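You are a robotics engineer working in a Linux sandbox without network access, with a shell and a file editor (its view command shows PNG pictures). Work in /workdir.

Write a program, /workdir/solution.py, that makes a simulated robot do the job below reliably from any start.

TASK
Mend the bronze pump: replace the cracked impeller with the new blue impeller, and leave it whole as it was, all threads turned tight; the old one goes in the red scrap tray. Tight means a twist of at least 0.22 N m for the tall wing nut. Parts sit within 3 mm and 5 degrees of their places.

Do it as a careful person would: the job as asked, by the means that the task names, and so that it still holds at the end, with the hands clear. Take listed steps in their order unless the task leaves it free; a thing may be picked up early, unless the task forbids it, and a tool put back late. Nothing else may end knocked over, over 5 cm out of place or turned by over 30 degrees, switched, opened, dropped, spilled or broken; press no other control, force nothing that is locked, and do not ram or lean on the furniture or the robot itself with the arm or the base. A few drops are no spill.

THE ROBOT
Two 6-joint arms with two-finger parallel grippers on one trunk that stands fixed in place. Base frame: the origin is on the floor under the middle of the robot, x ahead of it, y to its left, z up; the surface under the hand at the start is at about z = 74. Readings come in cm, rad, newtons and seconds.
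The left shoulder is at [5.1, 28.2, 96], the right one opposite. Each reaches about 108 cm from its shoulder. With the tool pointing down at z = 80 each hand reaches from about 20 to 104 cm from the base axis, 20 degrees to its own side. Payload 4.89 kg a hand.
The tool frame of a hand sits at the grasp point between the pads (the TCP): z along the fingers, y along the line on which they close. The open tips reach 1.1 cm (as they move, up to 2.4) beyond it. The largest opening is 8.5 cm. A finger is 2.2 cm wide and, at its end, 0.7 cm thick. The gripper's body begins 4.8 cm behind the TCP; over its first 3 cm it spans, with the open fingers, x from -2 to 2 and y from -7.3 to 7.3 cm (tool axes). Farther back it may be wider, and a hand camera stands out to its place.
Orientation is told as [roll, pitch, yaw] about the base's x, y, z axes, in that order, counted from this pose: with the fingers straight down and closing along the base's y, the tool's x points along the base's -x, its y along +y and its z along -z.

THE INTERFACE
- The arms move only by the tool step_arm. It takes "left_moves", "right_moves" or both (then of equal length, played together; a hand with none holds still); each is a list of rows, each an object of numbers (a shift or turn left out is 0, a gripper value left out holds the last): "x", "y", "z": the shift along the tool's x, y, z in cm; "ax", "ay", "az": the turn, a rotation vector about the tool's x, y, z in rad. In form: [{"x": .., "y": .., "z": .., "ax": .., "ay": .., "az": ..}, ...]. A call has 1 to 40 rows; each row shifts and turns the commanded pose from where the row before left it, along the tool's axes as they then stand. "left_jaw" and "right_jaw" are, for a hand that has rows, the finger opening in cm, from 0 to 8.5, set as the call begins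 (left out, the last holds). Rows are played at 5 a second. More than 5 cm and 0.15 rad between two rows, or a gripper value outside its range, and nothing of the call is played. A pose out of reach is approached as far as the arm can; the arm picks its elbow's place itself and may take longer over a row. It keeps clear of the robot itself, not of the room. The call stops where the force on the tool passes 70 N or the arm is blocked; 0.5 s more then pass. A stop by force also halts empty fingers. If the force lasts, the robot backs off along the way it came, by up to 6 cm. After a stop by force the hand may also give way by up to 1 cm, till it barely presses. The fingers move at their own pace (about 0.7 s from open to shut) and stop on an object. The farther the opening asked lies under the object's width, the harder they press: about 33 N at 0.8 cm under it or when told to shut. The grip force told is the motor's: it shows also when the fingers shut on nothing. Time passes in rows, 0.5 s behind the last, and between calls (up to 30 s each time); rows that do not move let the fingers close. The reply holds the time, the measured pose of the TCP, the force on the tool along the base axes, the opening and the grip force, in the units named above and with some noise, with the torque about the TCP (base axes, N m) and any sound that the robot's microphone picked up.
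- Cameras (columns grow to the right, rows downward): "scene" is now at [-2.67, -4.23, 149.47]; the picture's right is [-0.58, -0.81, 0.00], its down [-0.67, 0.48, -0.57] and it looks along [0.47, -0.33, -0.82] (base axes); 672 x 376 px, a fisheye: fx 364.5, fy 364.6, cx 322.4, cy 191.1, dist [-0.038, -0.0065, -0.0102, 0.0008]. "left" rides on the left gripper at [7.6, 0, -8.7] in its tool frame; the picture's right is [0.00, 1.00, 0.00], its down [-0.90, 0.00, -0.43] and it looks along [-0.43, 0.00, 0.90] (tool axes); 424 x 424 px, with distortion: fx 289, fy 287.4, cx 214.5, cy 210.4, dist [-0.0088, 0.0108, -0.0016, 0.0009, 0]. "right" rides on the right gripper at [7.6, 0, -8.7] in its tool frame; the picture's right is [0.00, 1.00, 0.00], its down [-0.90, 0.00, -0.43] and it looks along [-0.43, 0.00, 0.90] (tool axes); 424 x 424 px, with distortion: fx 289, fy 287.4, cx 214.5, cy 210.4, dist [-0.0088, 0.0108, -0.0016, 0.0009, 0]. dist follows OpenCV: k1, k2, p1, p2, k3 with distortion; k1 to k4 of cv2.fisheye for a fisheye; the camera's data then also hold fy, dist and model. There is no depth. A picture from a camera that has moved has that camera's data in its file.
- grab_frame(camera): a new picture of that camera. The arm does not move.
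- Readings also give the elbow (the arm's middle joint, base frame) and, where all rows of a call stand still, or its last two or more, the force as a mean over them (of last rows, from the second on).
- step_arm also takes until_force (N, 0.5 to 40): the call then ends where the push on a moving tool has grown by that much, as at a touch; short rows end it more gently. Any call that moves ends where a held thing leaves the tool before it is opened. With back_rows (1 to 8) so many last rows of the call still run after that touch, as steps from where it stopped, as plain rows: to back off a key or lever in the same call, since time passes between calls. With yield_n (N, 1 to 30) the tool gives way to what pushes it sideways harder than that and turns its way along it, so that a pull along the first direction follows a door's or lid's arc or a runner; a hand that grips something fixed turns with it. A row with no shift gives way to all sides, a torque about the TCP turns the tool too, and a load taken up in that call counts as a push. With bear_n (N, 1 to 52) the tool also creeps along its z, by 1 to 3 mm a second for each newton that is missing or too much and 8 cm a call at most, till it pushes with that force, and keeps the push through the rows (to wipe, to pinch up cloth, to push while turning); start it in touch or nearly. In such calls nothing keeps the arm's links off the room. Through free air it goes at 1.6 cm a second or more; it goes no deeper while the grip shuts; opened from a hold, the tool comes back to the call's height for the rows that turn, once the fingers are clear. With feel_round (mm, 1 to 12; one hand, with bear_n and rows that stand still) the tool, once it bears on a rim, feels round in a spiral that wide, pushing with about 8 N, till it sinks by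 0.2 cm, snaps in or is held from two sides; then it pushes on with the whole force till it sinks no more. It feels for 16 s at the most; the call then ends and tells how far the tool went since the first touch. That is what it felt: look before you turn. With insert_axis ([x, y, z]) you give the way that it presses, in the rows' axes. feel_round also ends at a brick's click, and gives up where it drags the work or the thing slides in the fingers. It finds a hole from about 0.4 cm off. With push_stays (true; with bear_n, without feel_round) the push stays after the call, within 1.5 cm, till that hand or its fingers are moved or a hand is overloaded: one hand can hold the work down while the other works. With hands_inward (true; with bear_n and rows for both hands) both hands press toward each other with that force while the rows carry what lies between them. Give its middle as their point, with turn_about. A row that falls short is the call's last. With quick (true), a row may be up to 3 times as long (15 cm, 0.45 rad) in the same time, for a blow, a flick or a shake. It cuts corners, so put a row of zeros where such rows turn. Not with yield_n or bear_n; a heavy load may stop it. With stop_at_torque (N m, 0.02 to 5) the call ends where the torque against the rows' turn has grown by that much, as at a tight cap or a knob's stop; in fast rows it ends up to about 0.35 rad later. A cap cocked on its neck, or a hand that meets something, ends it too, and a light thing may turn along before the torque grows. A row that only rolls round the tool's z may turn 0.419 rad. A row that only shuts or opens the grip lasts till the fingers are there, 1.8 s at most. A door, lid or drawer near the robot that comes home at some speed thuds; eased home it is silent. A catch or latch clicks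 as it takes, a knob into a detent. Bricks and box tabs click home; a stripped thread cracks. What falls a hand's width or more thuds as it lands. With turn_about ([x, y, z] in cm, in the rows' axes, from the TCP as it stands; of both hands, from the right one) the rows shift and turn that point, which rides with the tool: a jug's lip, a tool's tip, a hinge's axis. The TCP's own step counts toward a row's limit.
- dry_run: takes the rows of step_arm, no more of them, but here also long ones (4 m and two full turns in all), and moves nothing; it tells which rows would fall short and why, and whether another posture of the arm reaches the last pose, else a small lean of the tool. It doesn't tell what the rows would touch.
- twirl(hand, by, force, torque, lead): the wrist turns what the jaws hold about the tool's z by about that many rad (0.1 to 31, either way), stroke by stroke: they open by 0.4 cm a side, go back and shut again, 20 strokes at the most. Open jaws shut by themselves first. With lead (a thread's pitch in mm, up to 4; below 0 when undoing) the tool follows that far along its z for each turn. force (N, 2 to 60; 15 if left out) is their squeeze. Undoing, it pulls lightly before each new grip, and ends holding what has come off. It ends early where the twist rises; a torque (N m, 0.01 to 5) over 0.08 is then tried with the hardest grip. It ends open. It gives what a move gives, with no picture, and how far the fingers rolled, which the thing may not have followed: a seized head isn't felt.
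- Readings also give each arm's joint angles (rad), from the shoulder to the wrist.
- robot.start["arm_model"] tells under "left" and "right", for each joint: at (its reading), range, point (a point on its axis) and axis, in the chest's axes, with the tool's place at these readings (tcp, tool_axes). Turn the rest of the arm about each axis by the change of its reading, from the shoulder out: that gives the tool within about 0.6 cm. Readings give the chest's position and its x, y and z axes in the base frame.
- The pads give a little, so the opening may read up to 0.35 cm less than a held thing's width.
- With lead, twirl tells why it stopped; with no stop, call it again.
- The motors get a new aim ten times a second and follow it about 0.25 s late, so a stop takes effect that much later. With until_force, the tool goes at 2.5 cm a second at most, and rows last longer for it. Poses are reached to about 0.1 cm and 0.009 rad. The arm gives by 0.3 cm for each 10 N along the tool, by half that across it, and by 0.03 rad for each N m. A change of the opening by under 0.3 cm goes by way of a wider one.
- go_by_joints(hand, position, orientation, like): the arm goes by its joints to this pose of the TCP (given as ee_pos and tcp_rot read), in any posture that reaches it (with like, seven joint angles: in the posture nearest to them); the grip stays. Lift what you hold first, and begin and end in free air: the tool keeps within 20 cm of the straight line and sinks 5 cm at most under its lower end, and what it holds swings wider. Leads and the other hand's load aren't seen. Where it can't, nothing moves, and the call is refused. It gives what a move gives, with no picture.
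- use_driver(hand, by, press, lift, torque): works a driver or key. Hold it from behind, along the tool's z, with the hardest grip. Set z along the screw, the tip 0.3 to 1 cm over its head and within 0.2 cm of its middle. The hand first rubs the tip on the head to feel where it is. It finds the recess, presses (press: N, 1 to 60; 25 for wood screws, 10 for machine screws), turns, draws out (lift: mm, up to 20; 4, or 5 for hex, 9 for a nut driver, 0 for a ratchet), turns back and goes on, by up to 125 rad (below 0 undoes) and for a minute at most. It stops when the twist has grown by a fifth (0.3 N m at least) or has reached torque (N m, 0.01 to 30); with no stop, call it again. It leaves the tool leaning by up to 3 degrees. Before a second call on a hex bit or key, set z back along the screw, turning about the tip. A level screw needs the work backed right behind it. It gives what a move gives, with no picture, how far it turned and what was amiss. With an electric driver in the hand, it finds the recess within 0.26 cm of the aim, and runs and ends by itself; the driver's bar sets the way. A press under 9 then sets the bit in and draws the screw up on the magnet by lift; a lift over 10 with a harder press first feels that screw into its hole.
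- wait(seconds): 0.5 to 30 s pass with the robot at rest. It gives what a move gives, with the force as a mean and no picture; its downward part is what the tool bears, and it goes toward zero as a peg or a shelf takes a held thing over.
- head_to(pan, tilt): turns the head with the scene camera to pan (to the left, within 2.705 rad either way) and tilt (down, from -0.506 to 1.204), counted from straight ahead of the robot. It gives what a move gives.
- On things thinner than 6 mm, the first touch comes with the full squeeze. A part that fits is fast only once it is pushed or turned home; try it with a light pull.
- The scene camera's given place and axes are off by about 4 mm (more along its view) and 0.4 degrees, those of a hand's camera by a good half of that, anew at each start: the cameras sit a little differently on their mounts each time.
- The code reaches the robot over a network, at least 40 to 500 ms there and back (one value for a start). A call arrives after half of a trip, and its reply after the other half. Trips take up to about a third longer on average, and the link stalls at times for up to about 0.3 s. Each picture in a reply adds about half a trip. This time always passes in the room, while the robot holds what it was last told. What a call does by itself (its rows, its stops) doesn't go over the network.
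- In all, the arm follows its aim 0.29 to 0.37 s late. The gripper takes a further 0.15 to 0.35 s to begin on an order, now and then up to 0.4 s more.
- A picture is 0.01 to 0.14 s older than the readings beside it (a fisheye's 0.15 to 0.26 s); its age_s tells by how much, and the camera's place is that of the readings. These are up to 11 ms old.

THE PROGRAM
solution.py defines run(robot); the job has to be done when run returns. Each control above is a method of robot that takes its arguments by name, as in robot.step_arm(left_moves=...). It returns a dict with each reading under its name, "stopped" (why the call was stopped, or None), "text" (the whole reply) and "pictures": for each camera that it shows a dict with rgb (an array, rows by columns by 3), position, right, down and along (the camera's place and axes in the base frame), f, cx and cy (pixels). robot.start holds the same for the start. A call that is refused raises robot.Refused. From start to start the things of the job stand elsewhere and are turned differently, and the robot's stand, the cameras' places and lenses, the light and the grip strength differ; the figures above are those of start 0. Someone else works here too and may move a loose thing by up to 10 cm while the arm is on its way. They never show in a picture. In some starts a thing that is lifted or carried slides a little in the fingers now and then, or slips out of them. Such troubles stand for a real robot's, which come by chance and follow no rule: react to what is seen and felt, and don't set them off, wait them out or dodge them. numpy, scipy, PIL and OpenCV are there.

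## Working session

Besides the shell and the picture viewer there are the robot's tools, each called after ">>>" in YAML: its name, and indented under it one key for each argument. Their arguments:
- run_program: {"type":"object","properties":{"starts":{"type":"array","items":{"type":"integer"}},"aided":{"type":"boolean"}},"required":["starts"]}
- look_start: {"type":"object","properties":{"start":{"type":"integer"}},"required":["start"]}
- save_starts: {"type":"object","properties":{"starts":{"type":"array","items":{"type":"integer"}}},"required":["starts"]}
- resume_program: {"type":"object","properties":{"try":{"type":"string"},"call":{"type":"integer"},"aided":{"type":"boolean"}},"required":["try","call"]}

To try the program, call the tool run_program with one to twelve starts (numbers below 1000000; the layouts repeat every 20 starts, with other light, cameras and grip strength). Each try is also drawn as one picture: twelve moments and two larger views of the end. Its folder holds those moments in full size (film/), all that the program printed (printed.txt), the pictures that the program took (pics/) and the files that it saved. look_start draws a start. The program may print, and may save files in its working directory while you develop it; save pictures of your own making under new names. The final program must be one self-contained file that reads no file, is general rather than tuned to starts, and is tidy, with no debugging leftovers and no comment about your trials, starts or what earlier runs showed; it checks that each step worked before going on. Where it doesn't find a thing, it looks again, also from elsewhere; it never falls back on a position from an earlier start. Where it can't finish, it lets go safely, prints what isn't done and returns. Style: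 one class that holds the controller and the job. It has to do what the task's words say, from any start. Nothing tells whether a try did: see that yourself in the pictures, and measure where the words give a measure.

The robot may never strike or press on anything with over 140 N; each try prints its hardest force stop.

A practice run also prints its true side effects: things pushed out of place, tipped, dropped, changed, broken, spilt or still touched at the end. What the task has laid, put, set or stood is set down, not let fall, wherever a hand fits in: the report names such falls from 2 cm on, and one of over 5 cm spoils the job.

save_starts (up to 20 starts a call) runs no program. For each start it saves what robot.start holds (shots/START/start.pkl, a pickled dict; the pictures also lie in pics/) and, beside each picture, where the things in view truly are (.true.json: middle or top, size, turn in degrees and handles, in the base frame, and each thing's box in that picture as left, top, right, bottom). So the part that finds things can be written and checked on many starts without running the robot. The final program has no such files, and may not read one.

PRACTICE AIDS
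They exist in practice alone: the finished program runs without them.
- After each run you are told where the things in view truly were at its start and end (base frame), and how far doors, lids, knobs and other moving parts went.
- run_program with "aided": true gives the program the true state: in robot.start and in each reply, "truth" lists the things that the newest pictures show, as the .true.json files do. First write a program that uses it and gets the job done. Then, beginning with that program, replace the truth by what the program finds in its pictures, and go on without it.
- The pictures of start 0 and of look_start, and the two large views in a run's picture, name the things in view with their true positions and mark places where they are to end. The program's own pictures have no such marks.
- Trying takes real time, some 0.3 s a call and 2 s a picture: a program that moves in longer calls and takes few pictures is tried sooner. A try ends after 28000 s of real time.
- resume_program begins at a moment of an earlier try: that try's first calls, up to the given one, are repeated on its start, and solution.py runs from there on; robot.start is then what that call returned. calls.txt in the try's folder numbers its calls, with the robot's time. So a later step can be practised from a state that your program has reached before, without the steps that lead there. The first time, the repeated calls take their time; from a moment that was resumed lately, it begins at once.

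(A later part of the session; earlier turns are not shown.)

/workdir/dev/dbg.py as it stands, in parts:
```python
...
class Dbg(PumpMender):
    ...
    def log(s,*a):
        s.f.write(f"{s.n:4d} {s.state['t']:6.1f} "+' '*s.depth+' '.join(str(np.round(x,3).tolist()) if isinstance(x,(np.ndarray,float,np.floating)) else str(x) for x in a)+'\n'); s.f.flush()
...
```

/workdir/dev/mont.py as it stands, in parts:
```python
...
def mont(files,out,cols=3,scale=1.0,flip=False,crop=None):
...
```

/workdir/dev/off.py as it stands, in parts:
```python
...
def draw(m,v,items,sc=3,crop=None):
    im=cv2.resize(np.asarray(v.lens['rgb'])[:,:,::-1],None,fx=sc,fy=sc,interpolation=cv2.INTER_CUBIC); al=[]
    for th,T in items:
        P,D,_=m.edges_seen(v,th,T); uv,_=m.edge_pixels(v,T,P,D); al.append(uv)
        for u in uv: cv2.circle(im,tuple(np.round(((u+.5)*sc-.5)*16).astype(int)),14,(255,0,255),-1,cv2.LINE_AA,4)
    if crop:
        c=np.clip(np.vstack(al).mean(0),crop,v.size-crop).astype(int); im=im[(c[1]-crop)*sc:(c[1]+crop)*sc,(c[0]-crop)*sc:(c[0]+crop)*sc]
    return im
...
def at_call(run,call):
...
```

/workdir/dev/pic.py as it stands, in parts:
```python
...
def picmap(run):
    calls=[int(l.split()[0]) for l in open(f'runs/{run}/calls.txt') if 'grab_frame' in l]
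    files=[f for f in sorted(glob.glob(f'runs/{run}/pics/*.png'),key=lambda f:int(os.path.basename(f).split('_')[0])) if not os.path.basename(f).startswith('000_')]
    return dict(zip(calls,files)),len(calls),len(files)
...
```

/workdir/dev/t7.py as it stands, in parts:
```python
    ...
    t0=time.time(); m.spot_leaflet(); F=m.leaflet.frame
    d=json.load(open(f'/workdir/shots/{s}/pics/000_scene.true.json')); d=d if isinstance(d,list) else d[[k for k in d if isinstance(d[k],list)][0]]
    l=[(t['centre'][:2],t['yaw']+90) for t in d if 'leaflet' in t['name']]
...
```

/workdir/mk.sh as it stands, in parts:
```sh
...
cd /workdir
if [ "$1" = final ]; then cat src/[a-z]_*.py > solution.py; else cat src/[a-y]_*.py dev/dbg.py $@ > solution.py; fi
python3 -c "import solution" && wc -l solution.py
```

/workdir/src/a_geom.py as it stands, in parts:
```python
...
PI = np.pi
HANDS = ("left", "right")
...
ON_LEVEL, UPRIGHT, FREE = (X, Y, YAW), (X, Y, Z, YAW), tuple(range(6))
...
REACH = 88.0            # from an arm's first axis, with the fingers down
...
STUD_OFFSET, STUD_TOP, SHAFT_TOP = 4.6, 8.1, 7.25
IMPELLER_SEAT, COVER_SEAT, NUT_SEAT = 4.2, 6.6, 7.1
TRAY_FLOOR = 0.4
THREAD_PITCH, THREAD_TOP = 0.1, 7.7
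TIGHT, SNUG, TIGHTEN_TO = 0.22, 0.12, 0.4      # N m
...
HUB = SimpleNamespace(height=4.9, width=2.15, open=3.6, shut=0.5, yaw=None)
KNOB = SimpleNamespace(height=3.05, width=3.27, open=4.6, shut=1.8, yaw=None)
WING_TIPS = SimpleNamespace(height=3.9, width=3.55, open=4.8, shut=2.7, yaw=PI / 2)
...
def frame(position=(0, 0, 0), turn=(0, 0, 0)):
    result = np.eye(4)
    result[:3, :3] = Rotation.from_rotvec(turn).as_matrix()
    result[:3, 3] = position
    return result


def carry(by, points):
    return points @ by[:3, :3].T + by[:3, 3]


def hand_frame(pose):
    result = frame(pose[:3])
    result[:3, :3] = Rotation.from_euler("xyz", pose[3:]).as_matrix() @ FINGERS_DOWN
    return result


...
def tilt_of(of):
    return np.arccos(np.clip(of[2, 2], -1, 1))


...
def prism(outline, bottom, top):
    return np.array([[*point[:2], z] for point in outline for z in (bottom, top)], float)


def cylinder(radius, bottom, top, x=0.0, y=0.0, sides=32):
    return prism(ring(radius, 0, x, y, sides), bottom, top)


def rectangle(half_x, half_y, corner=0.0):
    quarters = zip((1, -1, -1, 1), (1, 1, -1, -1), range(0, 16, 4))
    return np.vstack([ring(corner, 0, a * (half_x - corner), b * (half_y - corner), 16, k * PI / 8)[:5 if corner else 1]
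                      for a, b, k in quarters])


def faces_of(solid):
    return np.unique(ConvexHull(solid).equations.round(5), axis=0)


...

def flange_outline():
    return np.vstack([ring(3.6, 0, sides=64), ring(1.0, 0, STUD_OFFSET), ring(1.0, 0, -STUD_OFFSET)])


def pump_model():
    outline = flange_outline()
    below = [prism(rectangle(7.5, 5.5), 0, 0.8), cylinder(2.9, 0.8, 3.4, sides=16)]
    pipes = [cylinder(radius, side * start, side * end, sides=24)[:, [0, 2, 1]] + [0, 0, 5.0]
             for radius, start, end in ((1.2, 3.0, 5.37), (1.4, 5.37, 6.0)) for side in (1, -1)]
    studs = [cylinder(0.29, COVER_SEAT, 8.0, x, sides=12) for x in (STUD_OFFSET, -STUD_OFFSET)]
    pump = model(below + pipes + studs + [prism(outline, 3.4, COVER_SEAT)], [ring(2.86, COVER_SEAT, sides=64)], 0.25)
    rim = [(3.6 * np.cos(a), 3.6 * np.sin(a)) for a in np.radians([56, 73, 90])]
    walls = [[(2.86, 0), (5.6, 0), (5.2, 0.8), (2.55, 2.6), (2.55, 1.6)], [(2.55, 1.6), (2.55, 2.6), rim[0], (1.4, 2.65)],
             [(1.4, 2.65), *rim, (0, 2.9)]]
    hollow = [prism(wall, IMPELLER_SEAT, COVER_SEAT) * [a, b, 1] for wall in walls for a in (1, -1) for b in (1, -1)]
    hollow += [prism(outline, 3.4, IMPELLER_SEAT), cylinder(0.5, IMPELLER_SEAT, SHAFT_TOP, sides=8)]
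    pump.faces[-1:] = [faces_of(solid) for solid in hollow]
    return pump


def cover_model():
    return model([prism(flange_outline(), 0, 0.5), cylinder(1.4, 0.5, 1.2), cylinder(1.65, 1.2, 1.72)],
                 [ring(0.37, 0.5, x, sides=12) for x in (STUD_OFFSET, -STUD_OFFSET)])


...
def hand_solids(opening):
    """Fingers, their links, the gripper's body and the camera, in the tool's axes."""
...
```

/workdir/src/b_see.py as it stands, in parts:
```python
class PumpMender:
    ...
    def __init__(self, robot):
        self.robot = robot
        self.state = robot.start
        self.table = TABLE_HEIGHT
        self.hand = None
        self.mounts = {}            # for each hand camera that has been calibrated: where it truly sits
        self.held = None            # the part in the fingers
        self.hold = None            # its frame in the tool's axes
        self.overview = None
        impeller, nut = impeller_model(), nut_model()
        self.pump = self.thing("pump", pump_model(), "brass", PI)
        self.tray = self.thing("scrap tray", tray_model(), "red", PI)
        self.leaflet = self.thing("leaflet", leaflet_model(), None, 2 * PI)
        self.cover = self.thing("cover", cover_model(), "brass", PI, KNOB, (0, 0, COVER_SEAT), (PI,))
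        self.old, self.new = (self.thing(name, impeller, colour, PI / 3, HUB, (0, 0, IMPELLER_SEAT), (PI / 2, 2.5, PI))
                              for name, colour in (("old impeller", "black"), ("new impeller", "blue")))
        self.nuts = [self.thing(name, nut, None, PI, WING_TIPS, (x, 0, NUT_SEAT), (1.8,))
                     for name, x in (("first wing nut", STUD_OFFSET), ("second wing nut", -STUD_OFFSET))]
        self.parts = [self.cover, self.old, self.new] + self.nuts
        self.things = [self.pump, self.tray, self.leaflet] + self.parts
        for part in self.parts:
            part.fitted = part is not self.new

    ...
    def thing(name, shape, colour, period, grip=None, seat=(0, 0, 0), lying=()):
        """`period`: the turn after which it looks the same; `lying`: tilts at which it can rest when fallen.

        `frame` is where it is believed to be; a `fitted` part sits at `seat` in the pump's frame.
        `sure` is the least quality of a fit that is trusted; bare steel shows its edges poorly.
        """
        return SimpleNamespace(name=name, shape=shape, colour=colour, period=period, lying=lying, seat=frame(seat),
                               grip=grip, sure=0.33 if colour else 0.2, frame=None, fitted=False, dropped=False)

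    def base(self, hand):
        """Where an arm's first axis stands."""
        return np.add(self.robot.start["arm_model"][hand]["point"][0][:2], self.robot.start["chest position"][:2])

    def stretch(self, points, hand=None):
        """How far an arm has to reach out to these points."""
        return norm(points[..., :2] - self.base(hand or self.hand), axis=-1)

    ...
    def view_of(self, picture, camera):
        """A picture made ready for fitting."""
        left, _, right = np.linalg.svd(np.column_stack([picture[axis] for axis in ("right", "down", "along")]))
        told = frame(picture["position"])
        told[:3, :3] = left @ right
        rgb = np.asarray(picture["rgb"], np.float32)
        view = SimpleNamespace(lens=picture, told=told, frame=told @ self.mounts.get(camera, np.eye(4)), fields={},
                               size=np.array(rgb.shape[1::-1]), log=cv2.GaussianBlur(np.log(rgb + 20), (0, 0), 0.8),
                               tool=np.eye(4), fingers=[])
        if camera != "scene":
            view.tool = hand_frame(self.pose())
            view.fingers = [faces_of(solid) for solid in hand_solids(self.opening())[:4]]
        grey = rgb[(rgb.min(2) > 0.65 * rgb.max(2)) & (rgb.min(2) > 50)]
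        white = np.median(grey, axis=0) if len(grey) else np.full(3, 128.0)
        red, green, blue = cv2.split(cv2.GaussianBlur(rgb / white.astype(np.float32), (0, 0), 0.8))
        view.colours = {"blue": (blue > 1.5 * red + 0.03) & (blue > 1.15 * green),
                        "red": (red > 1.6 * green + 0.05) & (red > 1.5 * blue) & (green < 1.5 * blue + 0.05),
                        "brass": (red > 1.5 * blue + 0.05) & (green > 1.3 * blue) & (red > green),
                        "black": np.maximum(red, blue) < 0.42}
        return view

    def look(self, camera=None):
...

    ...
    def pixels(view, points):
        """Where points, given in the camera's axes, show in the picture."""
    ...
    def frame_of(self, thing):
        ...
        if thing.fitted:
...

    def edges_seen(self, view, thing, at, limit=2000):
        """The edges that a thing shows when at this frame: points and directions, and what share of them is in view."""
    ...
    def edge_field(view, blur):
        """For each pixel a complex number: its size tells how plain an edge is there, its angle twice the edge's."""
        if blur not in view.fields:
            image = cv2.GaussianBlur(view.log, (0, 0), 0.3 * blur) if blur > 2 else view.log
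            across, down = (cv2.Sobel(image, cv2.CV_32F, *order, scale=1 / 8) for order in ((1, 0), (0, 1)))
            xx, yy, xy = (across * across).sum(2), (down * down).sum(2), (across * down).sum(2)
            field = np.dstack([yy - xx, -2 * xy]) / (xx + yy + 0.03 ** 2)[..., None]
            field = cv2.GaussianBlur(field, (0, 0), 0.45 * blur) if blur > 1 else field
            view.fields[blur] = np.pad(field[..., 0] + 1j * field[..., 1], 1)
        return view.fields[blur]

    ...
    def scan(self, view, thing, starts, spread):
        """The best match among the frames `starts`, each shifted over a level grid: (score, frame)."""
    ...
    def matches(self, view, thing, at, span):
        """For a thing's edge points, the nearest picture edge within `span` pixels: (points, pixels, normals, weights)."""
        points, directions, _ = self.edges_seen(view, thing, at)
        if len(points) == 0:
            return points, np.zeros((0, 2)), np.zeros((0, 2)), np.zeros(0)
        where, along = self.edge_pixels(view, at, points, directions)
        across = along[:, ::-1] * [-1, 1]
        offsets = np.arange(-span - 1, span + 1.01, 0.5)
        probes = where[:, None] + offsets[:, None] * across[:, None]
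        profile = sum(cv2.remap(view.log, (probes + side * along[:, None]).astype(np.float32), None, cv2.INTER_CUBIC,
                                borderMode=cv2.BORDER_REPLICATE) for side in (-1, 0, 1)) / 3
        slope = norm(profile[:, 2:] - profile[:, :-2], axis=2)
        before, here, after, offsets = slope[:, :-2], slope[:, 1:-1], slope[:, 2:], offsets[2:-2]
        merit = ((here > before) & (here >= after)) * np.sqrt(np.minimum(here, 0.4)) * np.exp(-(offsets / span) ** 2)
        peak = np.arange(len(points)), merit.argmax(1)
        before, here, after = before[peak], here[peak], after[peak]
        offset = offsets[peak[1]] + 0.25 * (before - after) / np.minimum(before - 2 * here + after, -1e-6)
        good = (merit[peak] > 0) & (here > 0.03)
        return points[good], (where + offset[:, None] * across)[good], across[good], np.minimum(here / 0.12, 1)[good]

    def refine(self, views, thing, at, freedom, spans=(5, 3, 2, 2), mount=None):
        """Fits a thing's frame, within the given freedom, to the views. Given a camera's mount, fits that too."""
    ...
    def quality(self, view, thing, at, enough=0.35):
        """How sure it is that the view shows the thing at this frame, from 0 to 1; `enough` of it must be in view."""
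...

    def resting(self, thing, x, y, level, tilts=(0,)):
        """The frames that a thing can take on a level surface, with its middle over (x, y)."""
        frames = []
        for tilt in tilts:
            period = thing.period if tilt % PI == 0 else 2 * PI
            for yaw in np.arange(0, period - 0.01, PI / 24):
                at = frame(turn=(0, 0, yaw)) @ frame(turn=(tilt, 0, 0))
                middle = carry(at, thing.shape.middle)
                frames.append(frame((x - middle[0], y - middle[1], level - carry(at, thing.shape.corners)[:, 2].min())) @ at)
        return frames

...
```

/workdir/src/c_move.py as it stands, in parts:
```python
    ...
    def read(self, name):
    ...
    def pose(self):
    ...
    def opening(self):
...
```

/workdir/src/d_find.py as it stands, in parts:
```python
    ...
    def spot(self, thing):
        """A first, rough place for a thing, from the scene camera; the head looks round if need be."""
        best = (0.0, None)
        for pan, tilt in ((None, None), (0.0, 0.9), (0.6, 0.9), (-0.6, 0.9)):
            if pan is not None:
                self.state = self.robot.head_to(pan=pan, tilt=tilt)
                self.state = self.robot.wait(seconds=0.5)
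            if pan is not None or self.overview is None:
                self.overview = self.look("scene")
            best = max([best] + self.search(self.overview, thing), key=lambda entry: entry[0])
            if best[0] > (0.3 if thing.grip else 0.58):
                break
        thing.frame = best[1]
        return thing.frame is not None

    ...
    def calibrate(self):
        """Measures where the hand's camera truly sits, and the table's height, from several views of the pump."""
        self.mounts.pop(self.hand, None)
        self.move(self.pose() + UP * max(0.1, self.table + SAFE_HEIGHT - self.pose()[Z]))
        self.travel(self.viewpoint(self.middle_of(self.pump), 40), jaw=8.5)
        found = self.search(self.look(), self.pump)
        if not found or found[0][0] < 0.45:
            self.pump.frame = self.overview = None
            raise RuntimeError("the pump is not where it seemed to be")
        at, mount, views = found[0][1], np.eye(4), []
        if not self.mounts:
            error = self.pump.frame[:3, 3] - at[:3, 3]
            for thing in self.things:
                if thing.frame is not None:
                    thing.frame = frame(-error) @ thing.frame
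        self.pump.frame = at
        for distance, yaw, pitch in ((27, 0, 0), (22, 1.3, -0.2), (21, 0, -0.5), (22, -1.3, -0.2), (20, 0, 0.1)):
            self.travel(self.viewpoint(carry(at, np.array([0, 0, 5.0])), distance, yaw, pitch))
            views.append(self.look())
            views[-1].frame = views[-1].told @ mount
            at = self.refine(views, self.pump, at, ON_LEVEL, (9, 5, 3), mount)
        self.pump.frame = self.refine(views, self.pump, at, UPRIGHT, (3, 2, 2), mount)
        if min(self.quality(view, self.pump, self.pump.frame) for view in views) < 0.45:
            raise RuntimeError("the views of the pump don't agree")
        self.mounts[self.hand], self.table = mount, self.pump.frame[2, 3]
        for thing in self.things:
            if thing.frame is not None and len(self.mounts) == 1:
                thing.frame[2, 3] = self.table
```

```bash
cd /workdir && cp -r src /tmp/src_017 && cat > dev/ed.py <<'E'
def sub(f,a,b):
    f='/workdir/'+f; s=open(f).read(); assert a in s,(f,a); open(f,'w').write(s.replace(a,b,1))
def block(f,a,b,new):
    f='/workdir/'+f; s=open(f).read(); i=s.index(a); j=s.index(b,i) if b else len(s); open(f,'w').write(s[:i]+new+s[j:])
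A,B,C,D,E,F,G='src/a_geom.py','src/b_see.py','src/c_move.py','src/d_find.py','src/e_handle.py','src/f_job.py','dev/dbg.py'
E
python3 - <<'E'
exec(open('/workdir/dev/ed.py').read())
sub(A,"TRAY_FLOOR = 0.4\n","PLATE_TOP, TRAY_FLOOR = 0.8, 0.4\n")
sub(A,"prism(rectangle(7.5, 5.5), 0, 0.8), cylinder(2.9, 0.8, 3.4, sides=16)]","prism(rectangle(7.5, 5.5), 0, PLATE_TOP), cylinder(2.9, PLATE_TOP, 3.4, sides=16)]")
block(B,"        self.cover = self.thing(","        self.parts =",'''        self.cover = self.thing("cover", cover_model(), "brass", PI, KNOB, (0, 0, COVER_SEAT), [(PI, 0, 0)])
        self.old, self.new = (self.thing(name, impeller, colour, PI / 3, HUB, (0, 0, IMPELLER_SEAT),
                                         [(tilt, 0, -0.17) for tilt in (PI / 2, 2.36, PI)])
                              for name, colour in (("old impeller", "black"), ("new impeller", "blue")))
        self.nuts = [self.thing(name, nut, None, PI, WING_TIPS, (x, 0, NUT_SEAT), [(0, 1.12, 0), (1.81, 0, 0)])
                     for name, x in (("first wing nut", STUD_OFFSET), ("second wing nut", -STUD_OFFSET))]
''')
block(B,'        """`period`: the turn',"    def base(",'''        """`period`: the turn after which it looks the same; `lying`: turns about x, y, z that it rests in when fallen.

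        `frame` is where it is believed to be; a `fitted` part sits at `seat` in the pump's frame.
        `sure` is the least quality of a fit that is trusted; bare steel shows its edges poorly.
        """
        rests = [frame(turn=Rotation.from_euler("XYZ", turns).as_rotvec()) for turns in [(0, 0, 0), *lying]]
        return SimpleNamespace(name=name, shape=shape, colour=colour, period=period, rests=rests, seat=frame(seat),
                               grip=grip, sure=0.33 if colour else 0.13, frame=None, fitted=False, dropped=False)

''')
sub(B,"tool=np.eye(4), fingers=[])","tool=np.eye(4), fingers=[], blank=np.zeros(rgb.shape[:2], bool))")
sub(B,"/ (xx + yy + 0.03 ** 2)[..., None]\n","/ (xx + yy + 0.03 ** 2)[..., None] * ~view.blank[..., None]\n")
sub(B,"        good = (merit[peak] > 0) & (here > 0.03)\n        return points[good], (where + offset[:, None] * across)[good], across[good], np.minimum(here / 0.12, 1)[good]",
"""        where = where + offset[:, None] * across
        column, row = np.clip(where.round().astype(int), 0, view.size - 1).T
        good = (merit[peak] > 0) & (here > 0.03) & ~view.blank[row, column]
        return points[good], where[good], across[good], np.minimum(here / 0.12, 1)[good]""")
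block(B,"    def resting(",None,'''    def blank_known(self, view, but):
        """Blanks the edges in a hand's view that the fingers and the known things account for."""
        blank = np.zeros(view.size[::-1], np.uint8)
        solid = [carry(view.tool, corners) for corners in view.hand]
        solid.append(carry(self.pump.frame, PUMP_LABEL))
        if self.leaflet.frame is not None:
            solid.append(carry(self.leaflet.frame, self.leaflet.shape.edges[:, :3]))
        for points in solid:
            seen = carry(inv(view.frame), points)
            seen = seen[seen[:, 2] > 0.2 * norm(seen, axis=1)]
            if len(seen) > 2:
                cv2.fillConvexPoly(blank, cv2.convexHull(self.pixels(view, seen).astype(np.int32)), 1)
        blank[-25:] = 1
        blank = cv2.dilate(blank, np.ones((11, 11)))
        for other in self.things:
            there = self.frame_of(other)
            if other is not but and there is not None:
                points, directions, _ = self.edges_seen(view, other, there)
                ends = [self.pixels(view, carry(inv(view.frame) @ there, points + side * directions))
                        for side in (-0.15, 0.15)]
                cv2.polylines(blank, list(np.stack(ends, 1).round().astype(np.int32)), False, 1, 4)
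        view.blank, view.fields = blank > 0, {}

    def resting(self, thing, spot, rest):
        """The frames of a thing that rests in this way on a level, with its middle over `spot`, a point of the level."""
        period = thing.period if abs(rest[2, 2]) > 0.999 else 2 * PI
        frames = [frame(turn=(0, 0, yaw)) @ rest for yaw in np.arange(0, period - 0.01, PI / 24)]
        return [frame(spot - np.r_[carry(at, thing.shape.middle)[:2], carry(at, thing.shape.corners)[:, 2].min()]) @ at
                for at in frames]

    def supports(self, thing, near, radius):
        """Points round `near` that a thing may rest on: of the table, the tray, the pump's plate and its top."""
        line = np.arange(-radius, radius, min(thing.shape.radius / 4, radius / 8))
        points = np.stack(np.meshgrid(line + near[0], line + near[1], self.table), -1).reshape(-1, 3)
        points = points[(points[:, 0] > 20) & (np.minimum(*(self.stretch(points, hand) for hand in HANDS)) < REACH + 8)]
        if not thing.grip or self.pump.frame is None:
            return points
        on_pump = np.abs(carry(inv(self.pump.frame), points))
        points[(on_pump[:, :2] < (7.5, 5.5)).all(1), 2] += PLATE_TOP
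        if self.tray.frame is not None:
            points[(np.abs(carry(inv(self.tray.frame), points))[:, :2] < (5.2, 6.2)).all(1), 2] += TRAY_FLOOR
        top = points[(on_pump[:, :2] / (5.8, 4.2)) ** 2 @ (1, 1) < 1] * [1, 1, 0]
        points = np.vstack([points[norm(on_pump[:, :2], axis=1) > 3],
                            top + [0, 0, self.table + (NUT_SEAT if self.cover.fitted else COVER_SEAT)]])
        for other in self.parts:
            if other.shape is thing.shape and other is not thing and self.frame_of(other) is not None:
                points = points[norm(points - self.frame_of(other)[:3, 3], axis=1) > thing.shape.radius]
        return points

    def likely_spots(self, views, thing, points, count):
        """Those of the points, best first, over which the views show a patch of the thing's size and colour."""
        merit = np.zeros(len(points))
        for view in views:
            seen = carry(inv(view.frame), points + [0, 0, thing.shape.middle[2]])
            where, radii = self.pixels(view, seen), thing.shape.radius * view.lens["f"] / norm(seen, axis=1)
            mask = np.abs(self.edge_field(view, 1))[1:-1, 1:-1]
            if thing.colour:
                mask = view.colours[thing.colour] * (cv2.dilate(mask, np.ones((15, 15))) > 0.5)
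            sums = cv2.integral(mask.astype(np.float64))

            def within(scale):
                low, high = (np.clip(where + side * scale * radii[:, None], 0, view.size).astype(int) for side in (-1, 1))
                return (sums[high[:, 1], high[:, 0]] - sums[low[:, 1], high[:, 0]] - sums[high[:, 1], low[:, 0]]
                        + sums[low[:, 1], low[:, 0]]) / (2 * radii) ** 2

            patch = 3 * within(0.4) + within(0.7) - (within(1.5) - within(1.0))
            merit += np.sqrt(patch.clip(0)) * (seen[:, 2] > 0.4 * norm(seen, axis=1))
        spots = []
        for index in np.argsort(-merit)[:(merit > 0.14).sum()]:
            if len(spots) < count and all(norm(points[index] - spot) > thing.shape.radius for spot in spots):
                spots.append(points[index])
        return spots

    def search(self, views, thing, near=(60, 0), radius=100, count=8, fallen=False):
        """The frame round `near` at which the views show a thing best: (quality, frame)."""
        def rated(at, doubt):
            return np.mean(sorted(self.quality(view, thing, at, enough=0.8) for view in views)[-2:]) - doubt, at

        found = [(0.0, None)]
        for spot in self.likely_spots(views, thing, self.supports(thing, near, radius), count):
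            for rest in thing.rests if fallen else thing.rests[:1]:
                for view in views[-2:]:
                    _, at = self.scan(view, thing, self.resting(thing, spot, rest), 1 + thing.shape.radius / 3)
                    found.append(rated(self.refine(views, thing, at, ON_LEVEL), 0.01 * tilt_of(rest)))
        found.sort(key=lambda entry: -entry[0])
        if fallen:
            found += [rated(self.refine(views, thing, at, FREE, (7, 5, 3, 2, 2)), 0.06 + 0.01 * tilt_of(at))
                      for _, at in found[:6] if at is not None]
        return max(found, key=lambda entry: entry[0])
''')
sub(B,"tool=np.eye(4), fingers=[], blank","tool=np.eye(4), hand=[], fingers=[], blank")
sub(B,"""            view.tool = hand_frame(self.pose())
            view.fingers = [faces_of(solid) for solid in hand_solids(self.opening())[:4]]""","""            view.tool, view.hand = hand_frame(self.pose()), hand_solids(self.opening())[:4]
            view.fingers = [faces_of(solid) for solid in view.hand]""")
sub(A,"def flange_outline():","PUMP_LABEL = rectangle(2.0, 0.55) + [-5.0, -4.5, PLATE_TOP]\n\n\ndef flange_outline():")
sub(D,"best = max([best] + self.search(self.overview, thing), key=lambda entry: entry[0])","best = max(best, self.search([self.overview], thing), key=lambda entry: entry[0])")
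sub(D,"""        found = self.search(self.look(), self.pump)
        if not found or found[0][0] < 0.45:""","""        quality, at = self.search([self.look()], self.pump, self.pump.frame[:2, 3], 20)
        if quality < 0.45:""")
sub(D,"at, mount, views = found[0][1], np.eye(4), []","mount, views = np.eye(4), []")
E
cat > dev/t9.py <<'E'
exec(open('dev/off.py').read())
def vis(m,v,th,at):
    im=draw(m,v,[(th,at)] if at is not None else [],2); b=cv2.resize(v.blank.astype(np.uint8),None,fx=2,fy=2,interpolation=0)>0
    im[b]=im[b]*0.6+np.array([0,60,0]); return im
if __name__=='__main__':
  ims=[]
  for run,idx in (('017_start6',3),('017_start17',0),('017_start10',4),('017_start9',3)):
    c0=[int(l.split()[0]) for l in open(f'runs/{run}/log.txt') if '> hunt' in l][-1]
    calls=[c for c in sorted(picmap(run)[0]) if c>c0][:2]
    m,_=at_call(run,calls[0]); th=m.parts[idx]; near=th.frame[:2,3]; th.frame=None; th.fitted=False
    views=[at_call(run,c)[1] for c in calls]; t0=time.time()
    for v in views: m.blank_known(v,th)
    q,at=m.search(views,th,near,14,3,True)
    print(run,calls,round(q,2),carry(at,th.shape.middle).round(2),'tilt',round(np.degrees(tilt_of(at))),round(time.time()-t0,1),'s')
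    ims+=[vis(m,views[0],th,at)]
  mont(ims,'pics/m1.png',2,0.7)
E
python3 dev/t9.py
```

```text
017_start6 [61, 63] 0.3 [67.05 14.31 75.29] tilt 64 11.1 s
017_start17 [167, 169] 0.87 [61.71 19.86 73.64] tilt 179 3.2 s
017_start10 [216, 218] 0.29 [55.16  7.15 75.45] tilt 0 10.0 s
017_start9 [168, 170] 0.26 [60.18  8.95 75.39] tilt 0 10.1 s
```

View /workdir/pics/m1.png

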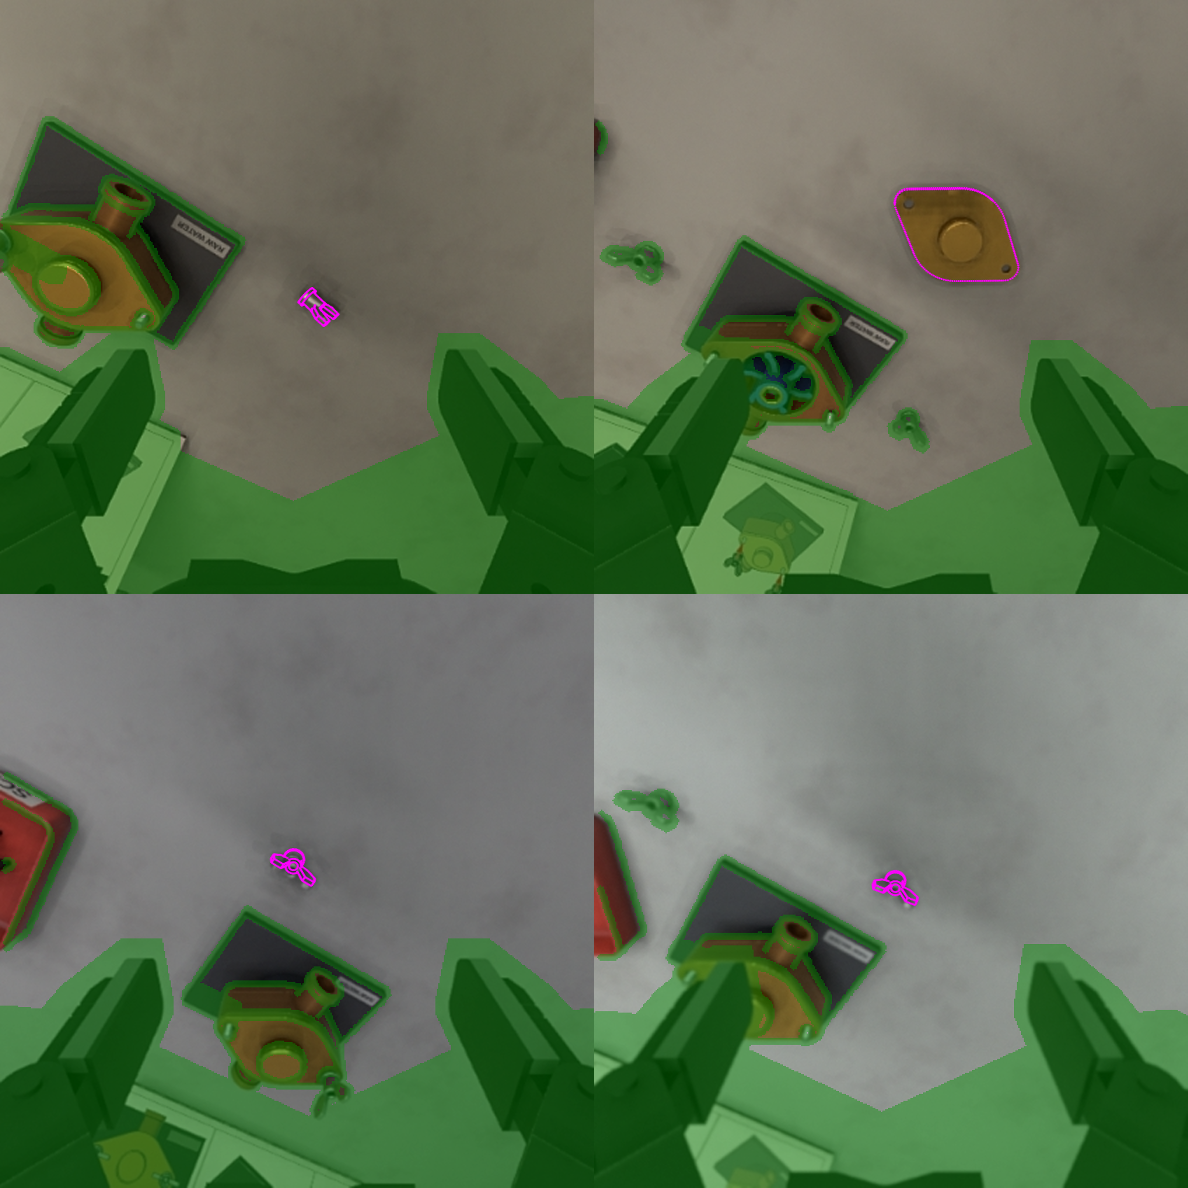

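```bash
cd /workdir && wc -l src/*.py && cat src/a_geom.py
```

```text
  225 src/a_geom.py
  325 src/b_see.py
  120 src/c_move.py
  135 src/d_find.py
  126 src/e_handle.py
  187 src/f_job.py
    4 src/z_run.py
 1122 total
"""Mend the bronze pump: swap its cracked impeller for the new one and close it up tight.

Things are found by fitting the edges of simple solid models to the pictures.
Lengths are in cm and angles in rad. A "frame" is a 4 x 4 matrix; a "pose" of the
hand is [x, y, z, roll, pitch, yaw], as the robot reads it.
"""
from functools import partial
from types import SimpleNamespace

import cv2
import numpy as np
from numpy.linalg import inv, norm
from scipy.optimize import least_squares
from scipy.spatial import ConvexHull
from scipy.spatial.transform import Rotation

PI = np.pi
HANDS = ("left", "right")
FINGERS_DOWN = np.diag([-1.0, 1.0, -1.0])
UP, STILL = np.array([0, 0, 1.0, 0, 0, 0]), np.zeros(6)
X, Y, Z, ROLL, PITCH, YAW = range(6)
ON_LEVEL, UPRIGHT, FREE = (X, Y, YAW), (X, Y, Z, YAW), tuple(range(6))

TABLE_HEIGHT = 74.0     # the first guess; it is measured along with the hand camera's mount
SAFE_HEIGHT = 30.0      # of the TCP over the table: above all that stands there
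REACH = 88.0            # from an arm's first axis, with the fingers down
SWING = PI / 2          # a stroke on a nut rolls the hand from this yaw to its opposite
CAMERA_PLACE, CAMERA_ALONG = np.array([7.6, 0, -8.7]), np.array([-0.435, 0, 0.9])

STUD_OFFSET, STUD_TOP, SHAFT_TOP = 4.6, 8.1, 7.25
IMPELLER_SEAT, COVER_SEAT, NUT_SEAT = 4.2, 6.6, 7.1
PLATE_TOP, TRAY_FLOOR = 0.8, 0.4
THREAD_PITCH, THREAD_TOP = 0.1, 7.7
TIGHT, SNUG, TIGHTEN_TO = 0.22, 0.12, 0.4      # N m

# Ways to take a part: the TCP's height over its foot, its width there, the jaw's two settings,
# and the hand's yaw against the part's (None where any will do).
HUB = SimpleNamespace(height=4.9, width=2.15, open=3.6, shut=0.5, yaw=None)
KNOB = SimpleNamespace(height=3.05, width=3.27, open=4.6, shut=1.8, yaw=None)
WING_TIPS = SimpleNamespace(height=3.9, width=3.55, open=4.8, shut=2.7, yaw=PI / 2)
WING_FLATS = SimpleNamespace(height=4.2, width=0.4, open=4.8, shut=0.0, yaw=0.0)


def frame(position=(0, 0, 0), turn=(0, 0, 0)):
    result = np.eye(4)
    result[:3, :3] = Rotation.from_rotvec(turn).as_matrix()
    result[:3, 3] = position
    return result


def carry(by, points):
    return points @ by[:3, :3].T + by[:3, 3]


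def hand_frame(pose):
    result = frame(pose[:3])
    result[:3, :3] = Rotation.from_euler("xyz", pose[3:]).as_matrix() @ FINGERS_DOWN
    return result


def hand_pose(of):
    return np.r_[of[:3, 3], Rotation.from_matrix(of[:3, :3] @ FINGERS_DOWN).as_euler("xyz")]


def nudged(of, step, pivot=(0, 0, 0)):
    """A frame shifted by step[:3] and turned by step[3:] about its own point `pivot`."""
    point = carry(of, np.asarray(pivot, float))
    return frame(point + step[:3], step[3:]) @ frame(-point) @ of


def yaw_of(of):
    return np.arctan2(of[1, 0], of[0, 0])


def tilt_of(of):
    return np.arccos(np.clip(of[2, 2], -1, 1))


def wrap(angle, period):
    return (angle + period / 2) % period - period / 2


def ring(radius, z, x=0.0, y=0.0, sides=32, phase=0.0):
    angles = phase + np.arange(sides) * 2 * PI / sides
    return np.column_stack([x + radius * np.cos(angles), y + radius * np.sin(angles), np.full(sides, z)])


def prism(outline, bottom, top):
    return np.array([[*point[:2], z] for point in outline for z in (bottom, top)], float)


def cylinder(radius, bottom, top, x=0.0, y=0.0, sides=32):
    return prism(ring(radius, 0, x, y, sides), bottom, top)


def rectangle(half_x, half_y, corner=0.0):
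    quarters = zip((1, -1, -1, 1), (1, 1, -1, -1), range(0, 16, 4))
    return np.vstack([ring(corner, 0, a * (half_x - corner), b * (half_y - corner), 16, k * PI / 8)[:5 if corner else 1]
                      for a, b, k in quarters])


def faces_of(solid):
    return np.unique(ConvexHull(solid).equations.round(5), axis=0)


def distance_to(solids, points):
    """How far points lie outside convex solids, given by their faces (negative inside)."""
    return np.min([(points @ faces[:, :-1].T + faces[:, -1]).max(-1) for faces in solids], axis=0)


def hidden_by(solids, points, eye):
    hidden = np.zeros(len(points), bool)
    for faces in solids:
        slope = (eye - points) @ faces[:, :3].T
        slope[slope == 0] = 1e-9
        cross = -(points @ faces[:, :3].T + faces[:, 3] + 0.02) / slope
        hidden |= np.where(slope < 0, cross, 0).max(1).clip(0) < np.where(slope > 0, cross, 1).min(1)
    return hidden


def model(solids, marks=(), spacing=0.15):
    """A union of convex solids, with closed lines marked on top faces.

    Each row of `edges` holds a point, the edge's direction there and the normals of its two faces.
    """
    def sampled(a, b, *normals):
        count = max(1, round(norm(b - a) / spacing))
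        return np.array([np.r_[a + (b - a) * (i + 0.5) / count, (b - a) / norm(b - a), normals[0], normals[1]]
                         for i in range(count)])

    faces = [faces_of(solid) for solid in solids]
    edges = []
    for index, solid in enumerate(solids):
        hull = ConvexHull(solid)
        normals = hull.equations[:, :3]
        own = np.vstack([sampled(*solid[np.delete(hull.simplices[i], k)], normals[i], normals[j])
                         for i, others in enumerate(hull.neighbors) for k, j in enumerate(others)
                         if j > i and normals[i] @ normals[j] < 0.9999])
        others = faces[:index] + faces[index + 1:]
        for a, b in ((6, 9), (9, 6)) if others else ():
            own = own[distance_to(others, own[:, :3] + 0.06 * own[:, a:a + 3] - 0.03 * own[:, b:b + 3]) > 0]
        edges.append(own)
    edges += [sampled(a, b, (0, 0, 1), (0, 0, 1)) for line in marks for a, b in zip(line, np.roll(line, 1, 0))]
    edges, corners = np.vstack(edges), np.vstack(solids)
    bend = (edges[:, 6:9] * edges[:, 9:12]).sum(1)
    middle = (corners.min(0) + corners.max(0)) / 2
    return SimpleNamespace(faces=faces, edges=edges, crisp=(bend < 0.7) | (bend > 0.9999), middle=middle,
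                           corners=corners[ConvexHull(corners).vertices], radius=norm(corners - middle, axis=1).max())


PUMP_LABEL = rectangle(2.0, 0.55) + [-5.0, -4.5, PLATE_TOP]


def flange_outline():
    return np.vstack([ring(3.6, 0, sides=64), ring(1.0, 0, STUD_OFFSET), ring(1.0, 0, -STUD_OFFSET)])


def pump_model():
    outline = flange_outline()
    below = [prism(rectangle(7.5, 5.5), 0, PLATE_TOP), cylinder(2.9, PLATE_TOP, 3.4, sides=16)]
    pipes = [cylinder(radius, side * start, side * end, sides=24)[:, [0, 2, 1]] + [0, 0, 5.0]
             for radius, start, end in ((1.2, 3.0, 5.37), (1.4, 5.37, 6.0)) for side in (1, -1)]
    studs = [cylinder(0.29, COVER_SEAT, 8.0, x, sides=12) for x in (STUD_OFFSET, -STUD_OFFSET)]
    pump = model(below + pipes + studs + [prism(outline, 3.4, COVER_SEAT)], [ring(2.86, COVER_SEAT, sides=64)], 0.25)
    rim = [(3.6 * np.cos(a), 3.6 * np.sin(a)) for a in np.radians([56, 73, 90])]
    walls = [[(2.86, 0), (5.6, 0), (5.2, 0.8), (2.55, 2.6), (2.55, 1.6)], [(2.55, 1.6), (2.55, 2.6), rim[0], (1.4, 2.65)],
             [(1.4, 2.65), *rim, (0, 2.9)]]
    hollow = [prism(wall, IMPELLER_SEAT, COVER_SEAT) * [a, b, 1] for wall in walls for a in (1, -1) for b in (1, -1)]
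    hollow += [prism(outline, 3.4, IMPELLER_SEAT), cylinder(0.5, IMPELLER_SEAT, SHAFT_TOP, sides=8)]
    pump.faces[-1:] = [faces_of(solid) for solid in hollow]
    return pump


def cover_model():
    return model([prism(flange_outline(), 0, 0.5), cylinder(1.4, 0.5, 1.2), cylinder(1.65, 1.2, 1.72)],
                 [ring(0.37, 0.5, x, sides=12) for x in (STUD_OFFSET, -STUD_OFFSET)])


def nut_model():
    outline = [(0.5, 1.12), (1.19, 1.32), (1.79, 2.04), (1.7, 2.82), (0.92, 2.83), (0.44, 1.62)]
    wing = prism(outline, -0.18, 0.18)[:, [0, 2, 1]]
    return model([cylinder(0.8, 0, 0.32, sides=24), cylinder(0.6, 0.32, 1.58, sides=24), wing, wing * [-1, 1, 1]],
                 [ring(0.34, 1.58, sides=12)], spacing=0.1)


def impeller_model():
    vane = [prism([(0.9, -0.18), (1.8, -0.08), (1.71, 0.28), (0.9, 0.18)], 0, 2.35),
            prism([(1.8, -0.08), (2.53, 0.28), (2.37, 0.6), (1.71, 0.28)], 0, 2.35),
            cylinder(0.26, 0, 2.35, 2.44, 0.44, sides=10)]
    vanes = [carry(frame(turn=(0, 0, k * PI / 3)), solid) for k in range(6) for solid in vane]
    return model([cylinder(1.1, 0, 3.6)] + vanes, [ring(0.8, 3.6), ring(0.62, 3.6, sides=6, phase=PI / 2)])


def tray_model():
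    walls = [prism(rectangle(0.15, 5.6) + [side * 5.35, 0, 0], 0, 3.2) for side in (1, -1)]
    walls += [prism(rectangle(4.6, 0.15) + [0, side * 6.35, 0], 0, 3.2) for side in (1, -1)]
    outline = rectangle(5.5, 6.5, corner=1.0)
    tray = model([prism(outline, 0, 3.2)], spacing=0.3)
    tray.faces = [faces_of(solid) for solid in walls + [prism(outline, 0, TRAY_FLOOR)]]
    return tray


def leaflet_model():
    def panel(left, right, low, high):
        return np.array([(-9.65 + 15.35 * up, y, 26.5 * up) for y, up in
                         ((left, low), (right, low), (right, high), (left, high))])

    stand = prism([(-9.65, 0), (5.7, 26.5), (9.65, 0)], -21, 21)[:, [0, 2, 1]]
    return model([stand], [panel(6.7, -6.7, 0.03, 0.895), panel(20, -20, 0.465, 0.895), panel(-7.4, -19.3, 0.07, 0.373)], 0.6)


def finger_reach(opening):
    """How far the finger tips reach beyond the TCP."""
    return np.interp(opening, (2.0, 2.8, 3.6, 5.0, 7.0, 8.5), (2.41, 2.37, 2.28, 2.09, 1.62, 1.07))


def hand_solids(opening):
    """Fingers, their links, the gripper's body and the camera, in the tool's axes."""
    tip, pad = finger_reach(opening), opening / 2
    finger = [(pad, tip), (pad + 0.75, tip), (pad + 1.4, tip - 2.0), (pad + 1.5, tip - 3.8), (pad, tip - 3.8)]
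    link = [(pad, tip - 3.8), (pad + 1.6, tip - 3.6), (pad + 3.2, tip - 5.2), (pad / 2 + 5.2, -7.8), (0, -7.8),
            (0, -4.8)]
    side = [prism(finger, -1.1, 1.1)[:, [2, 0, 1]], prism(link, -1.9, 1.9)[:, [2, 0, 1]]]
    body = [cylinder(4.6, -22, -7.8, sides=8), prism(rectangle(2.2, 2.4) + [7.6, 0, 0], -12, -7.4)]
    return side + [solid * [1, -1, 1] for solid in side] + body
```

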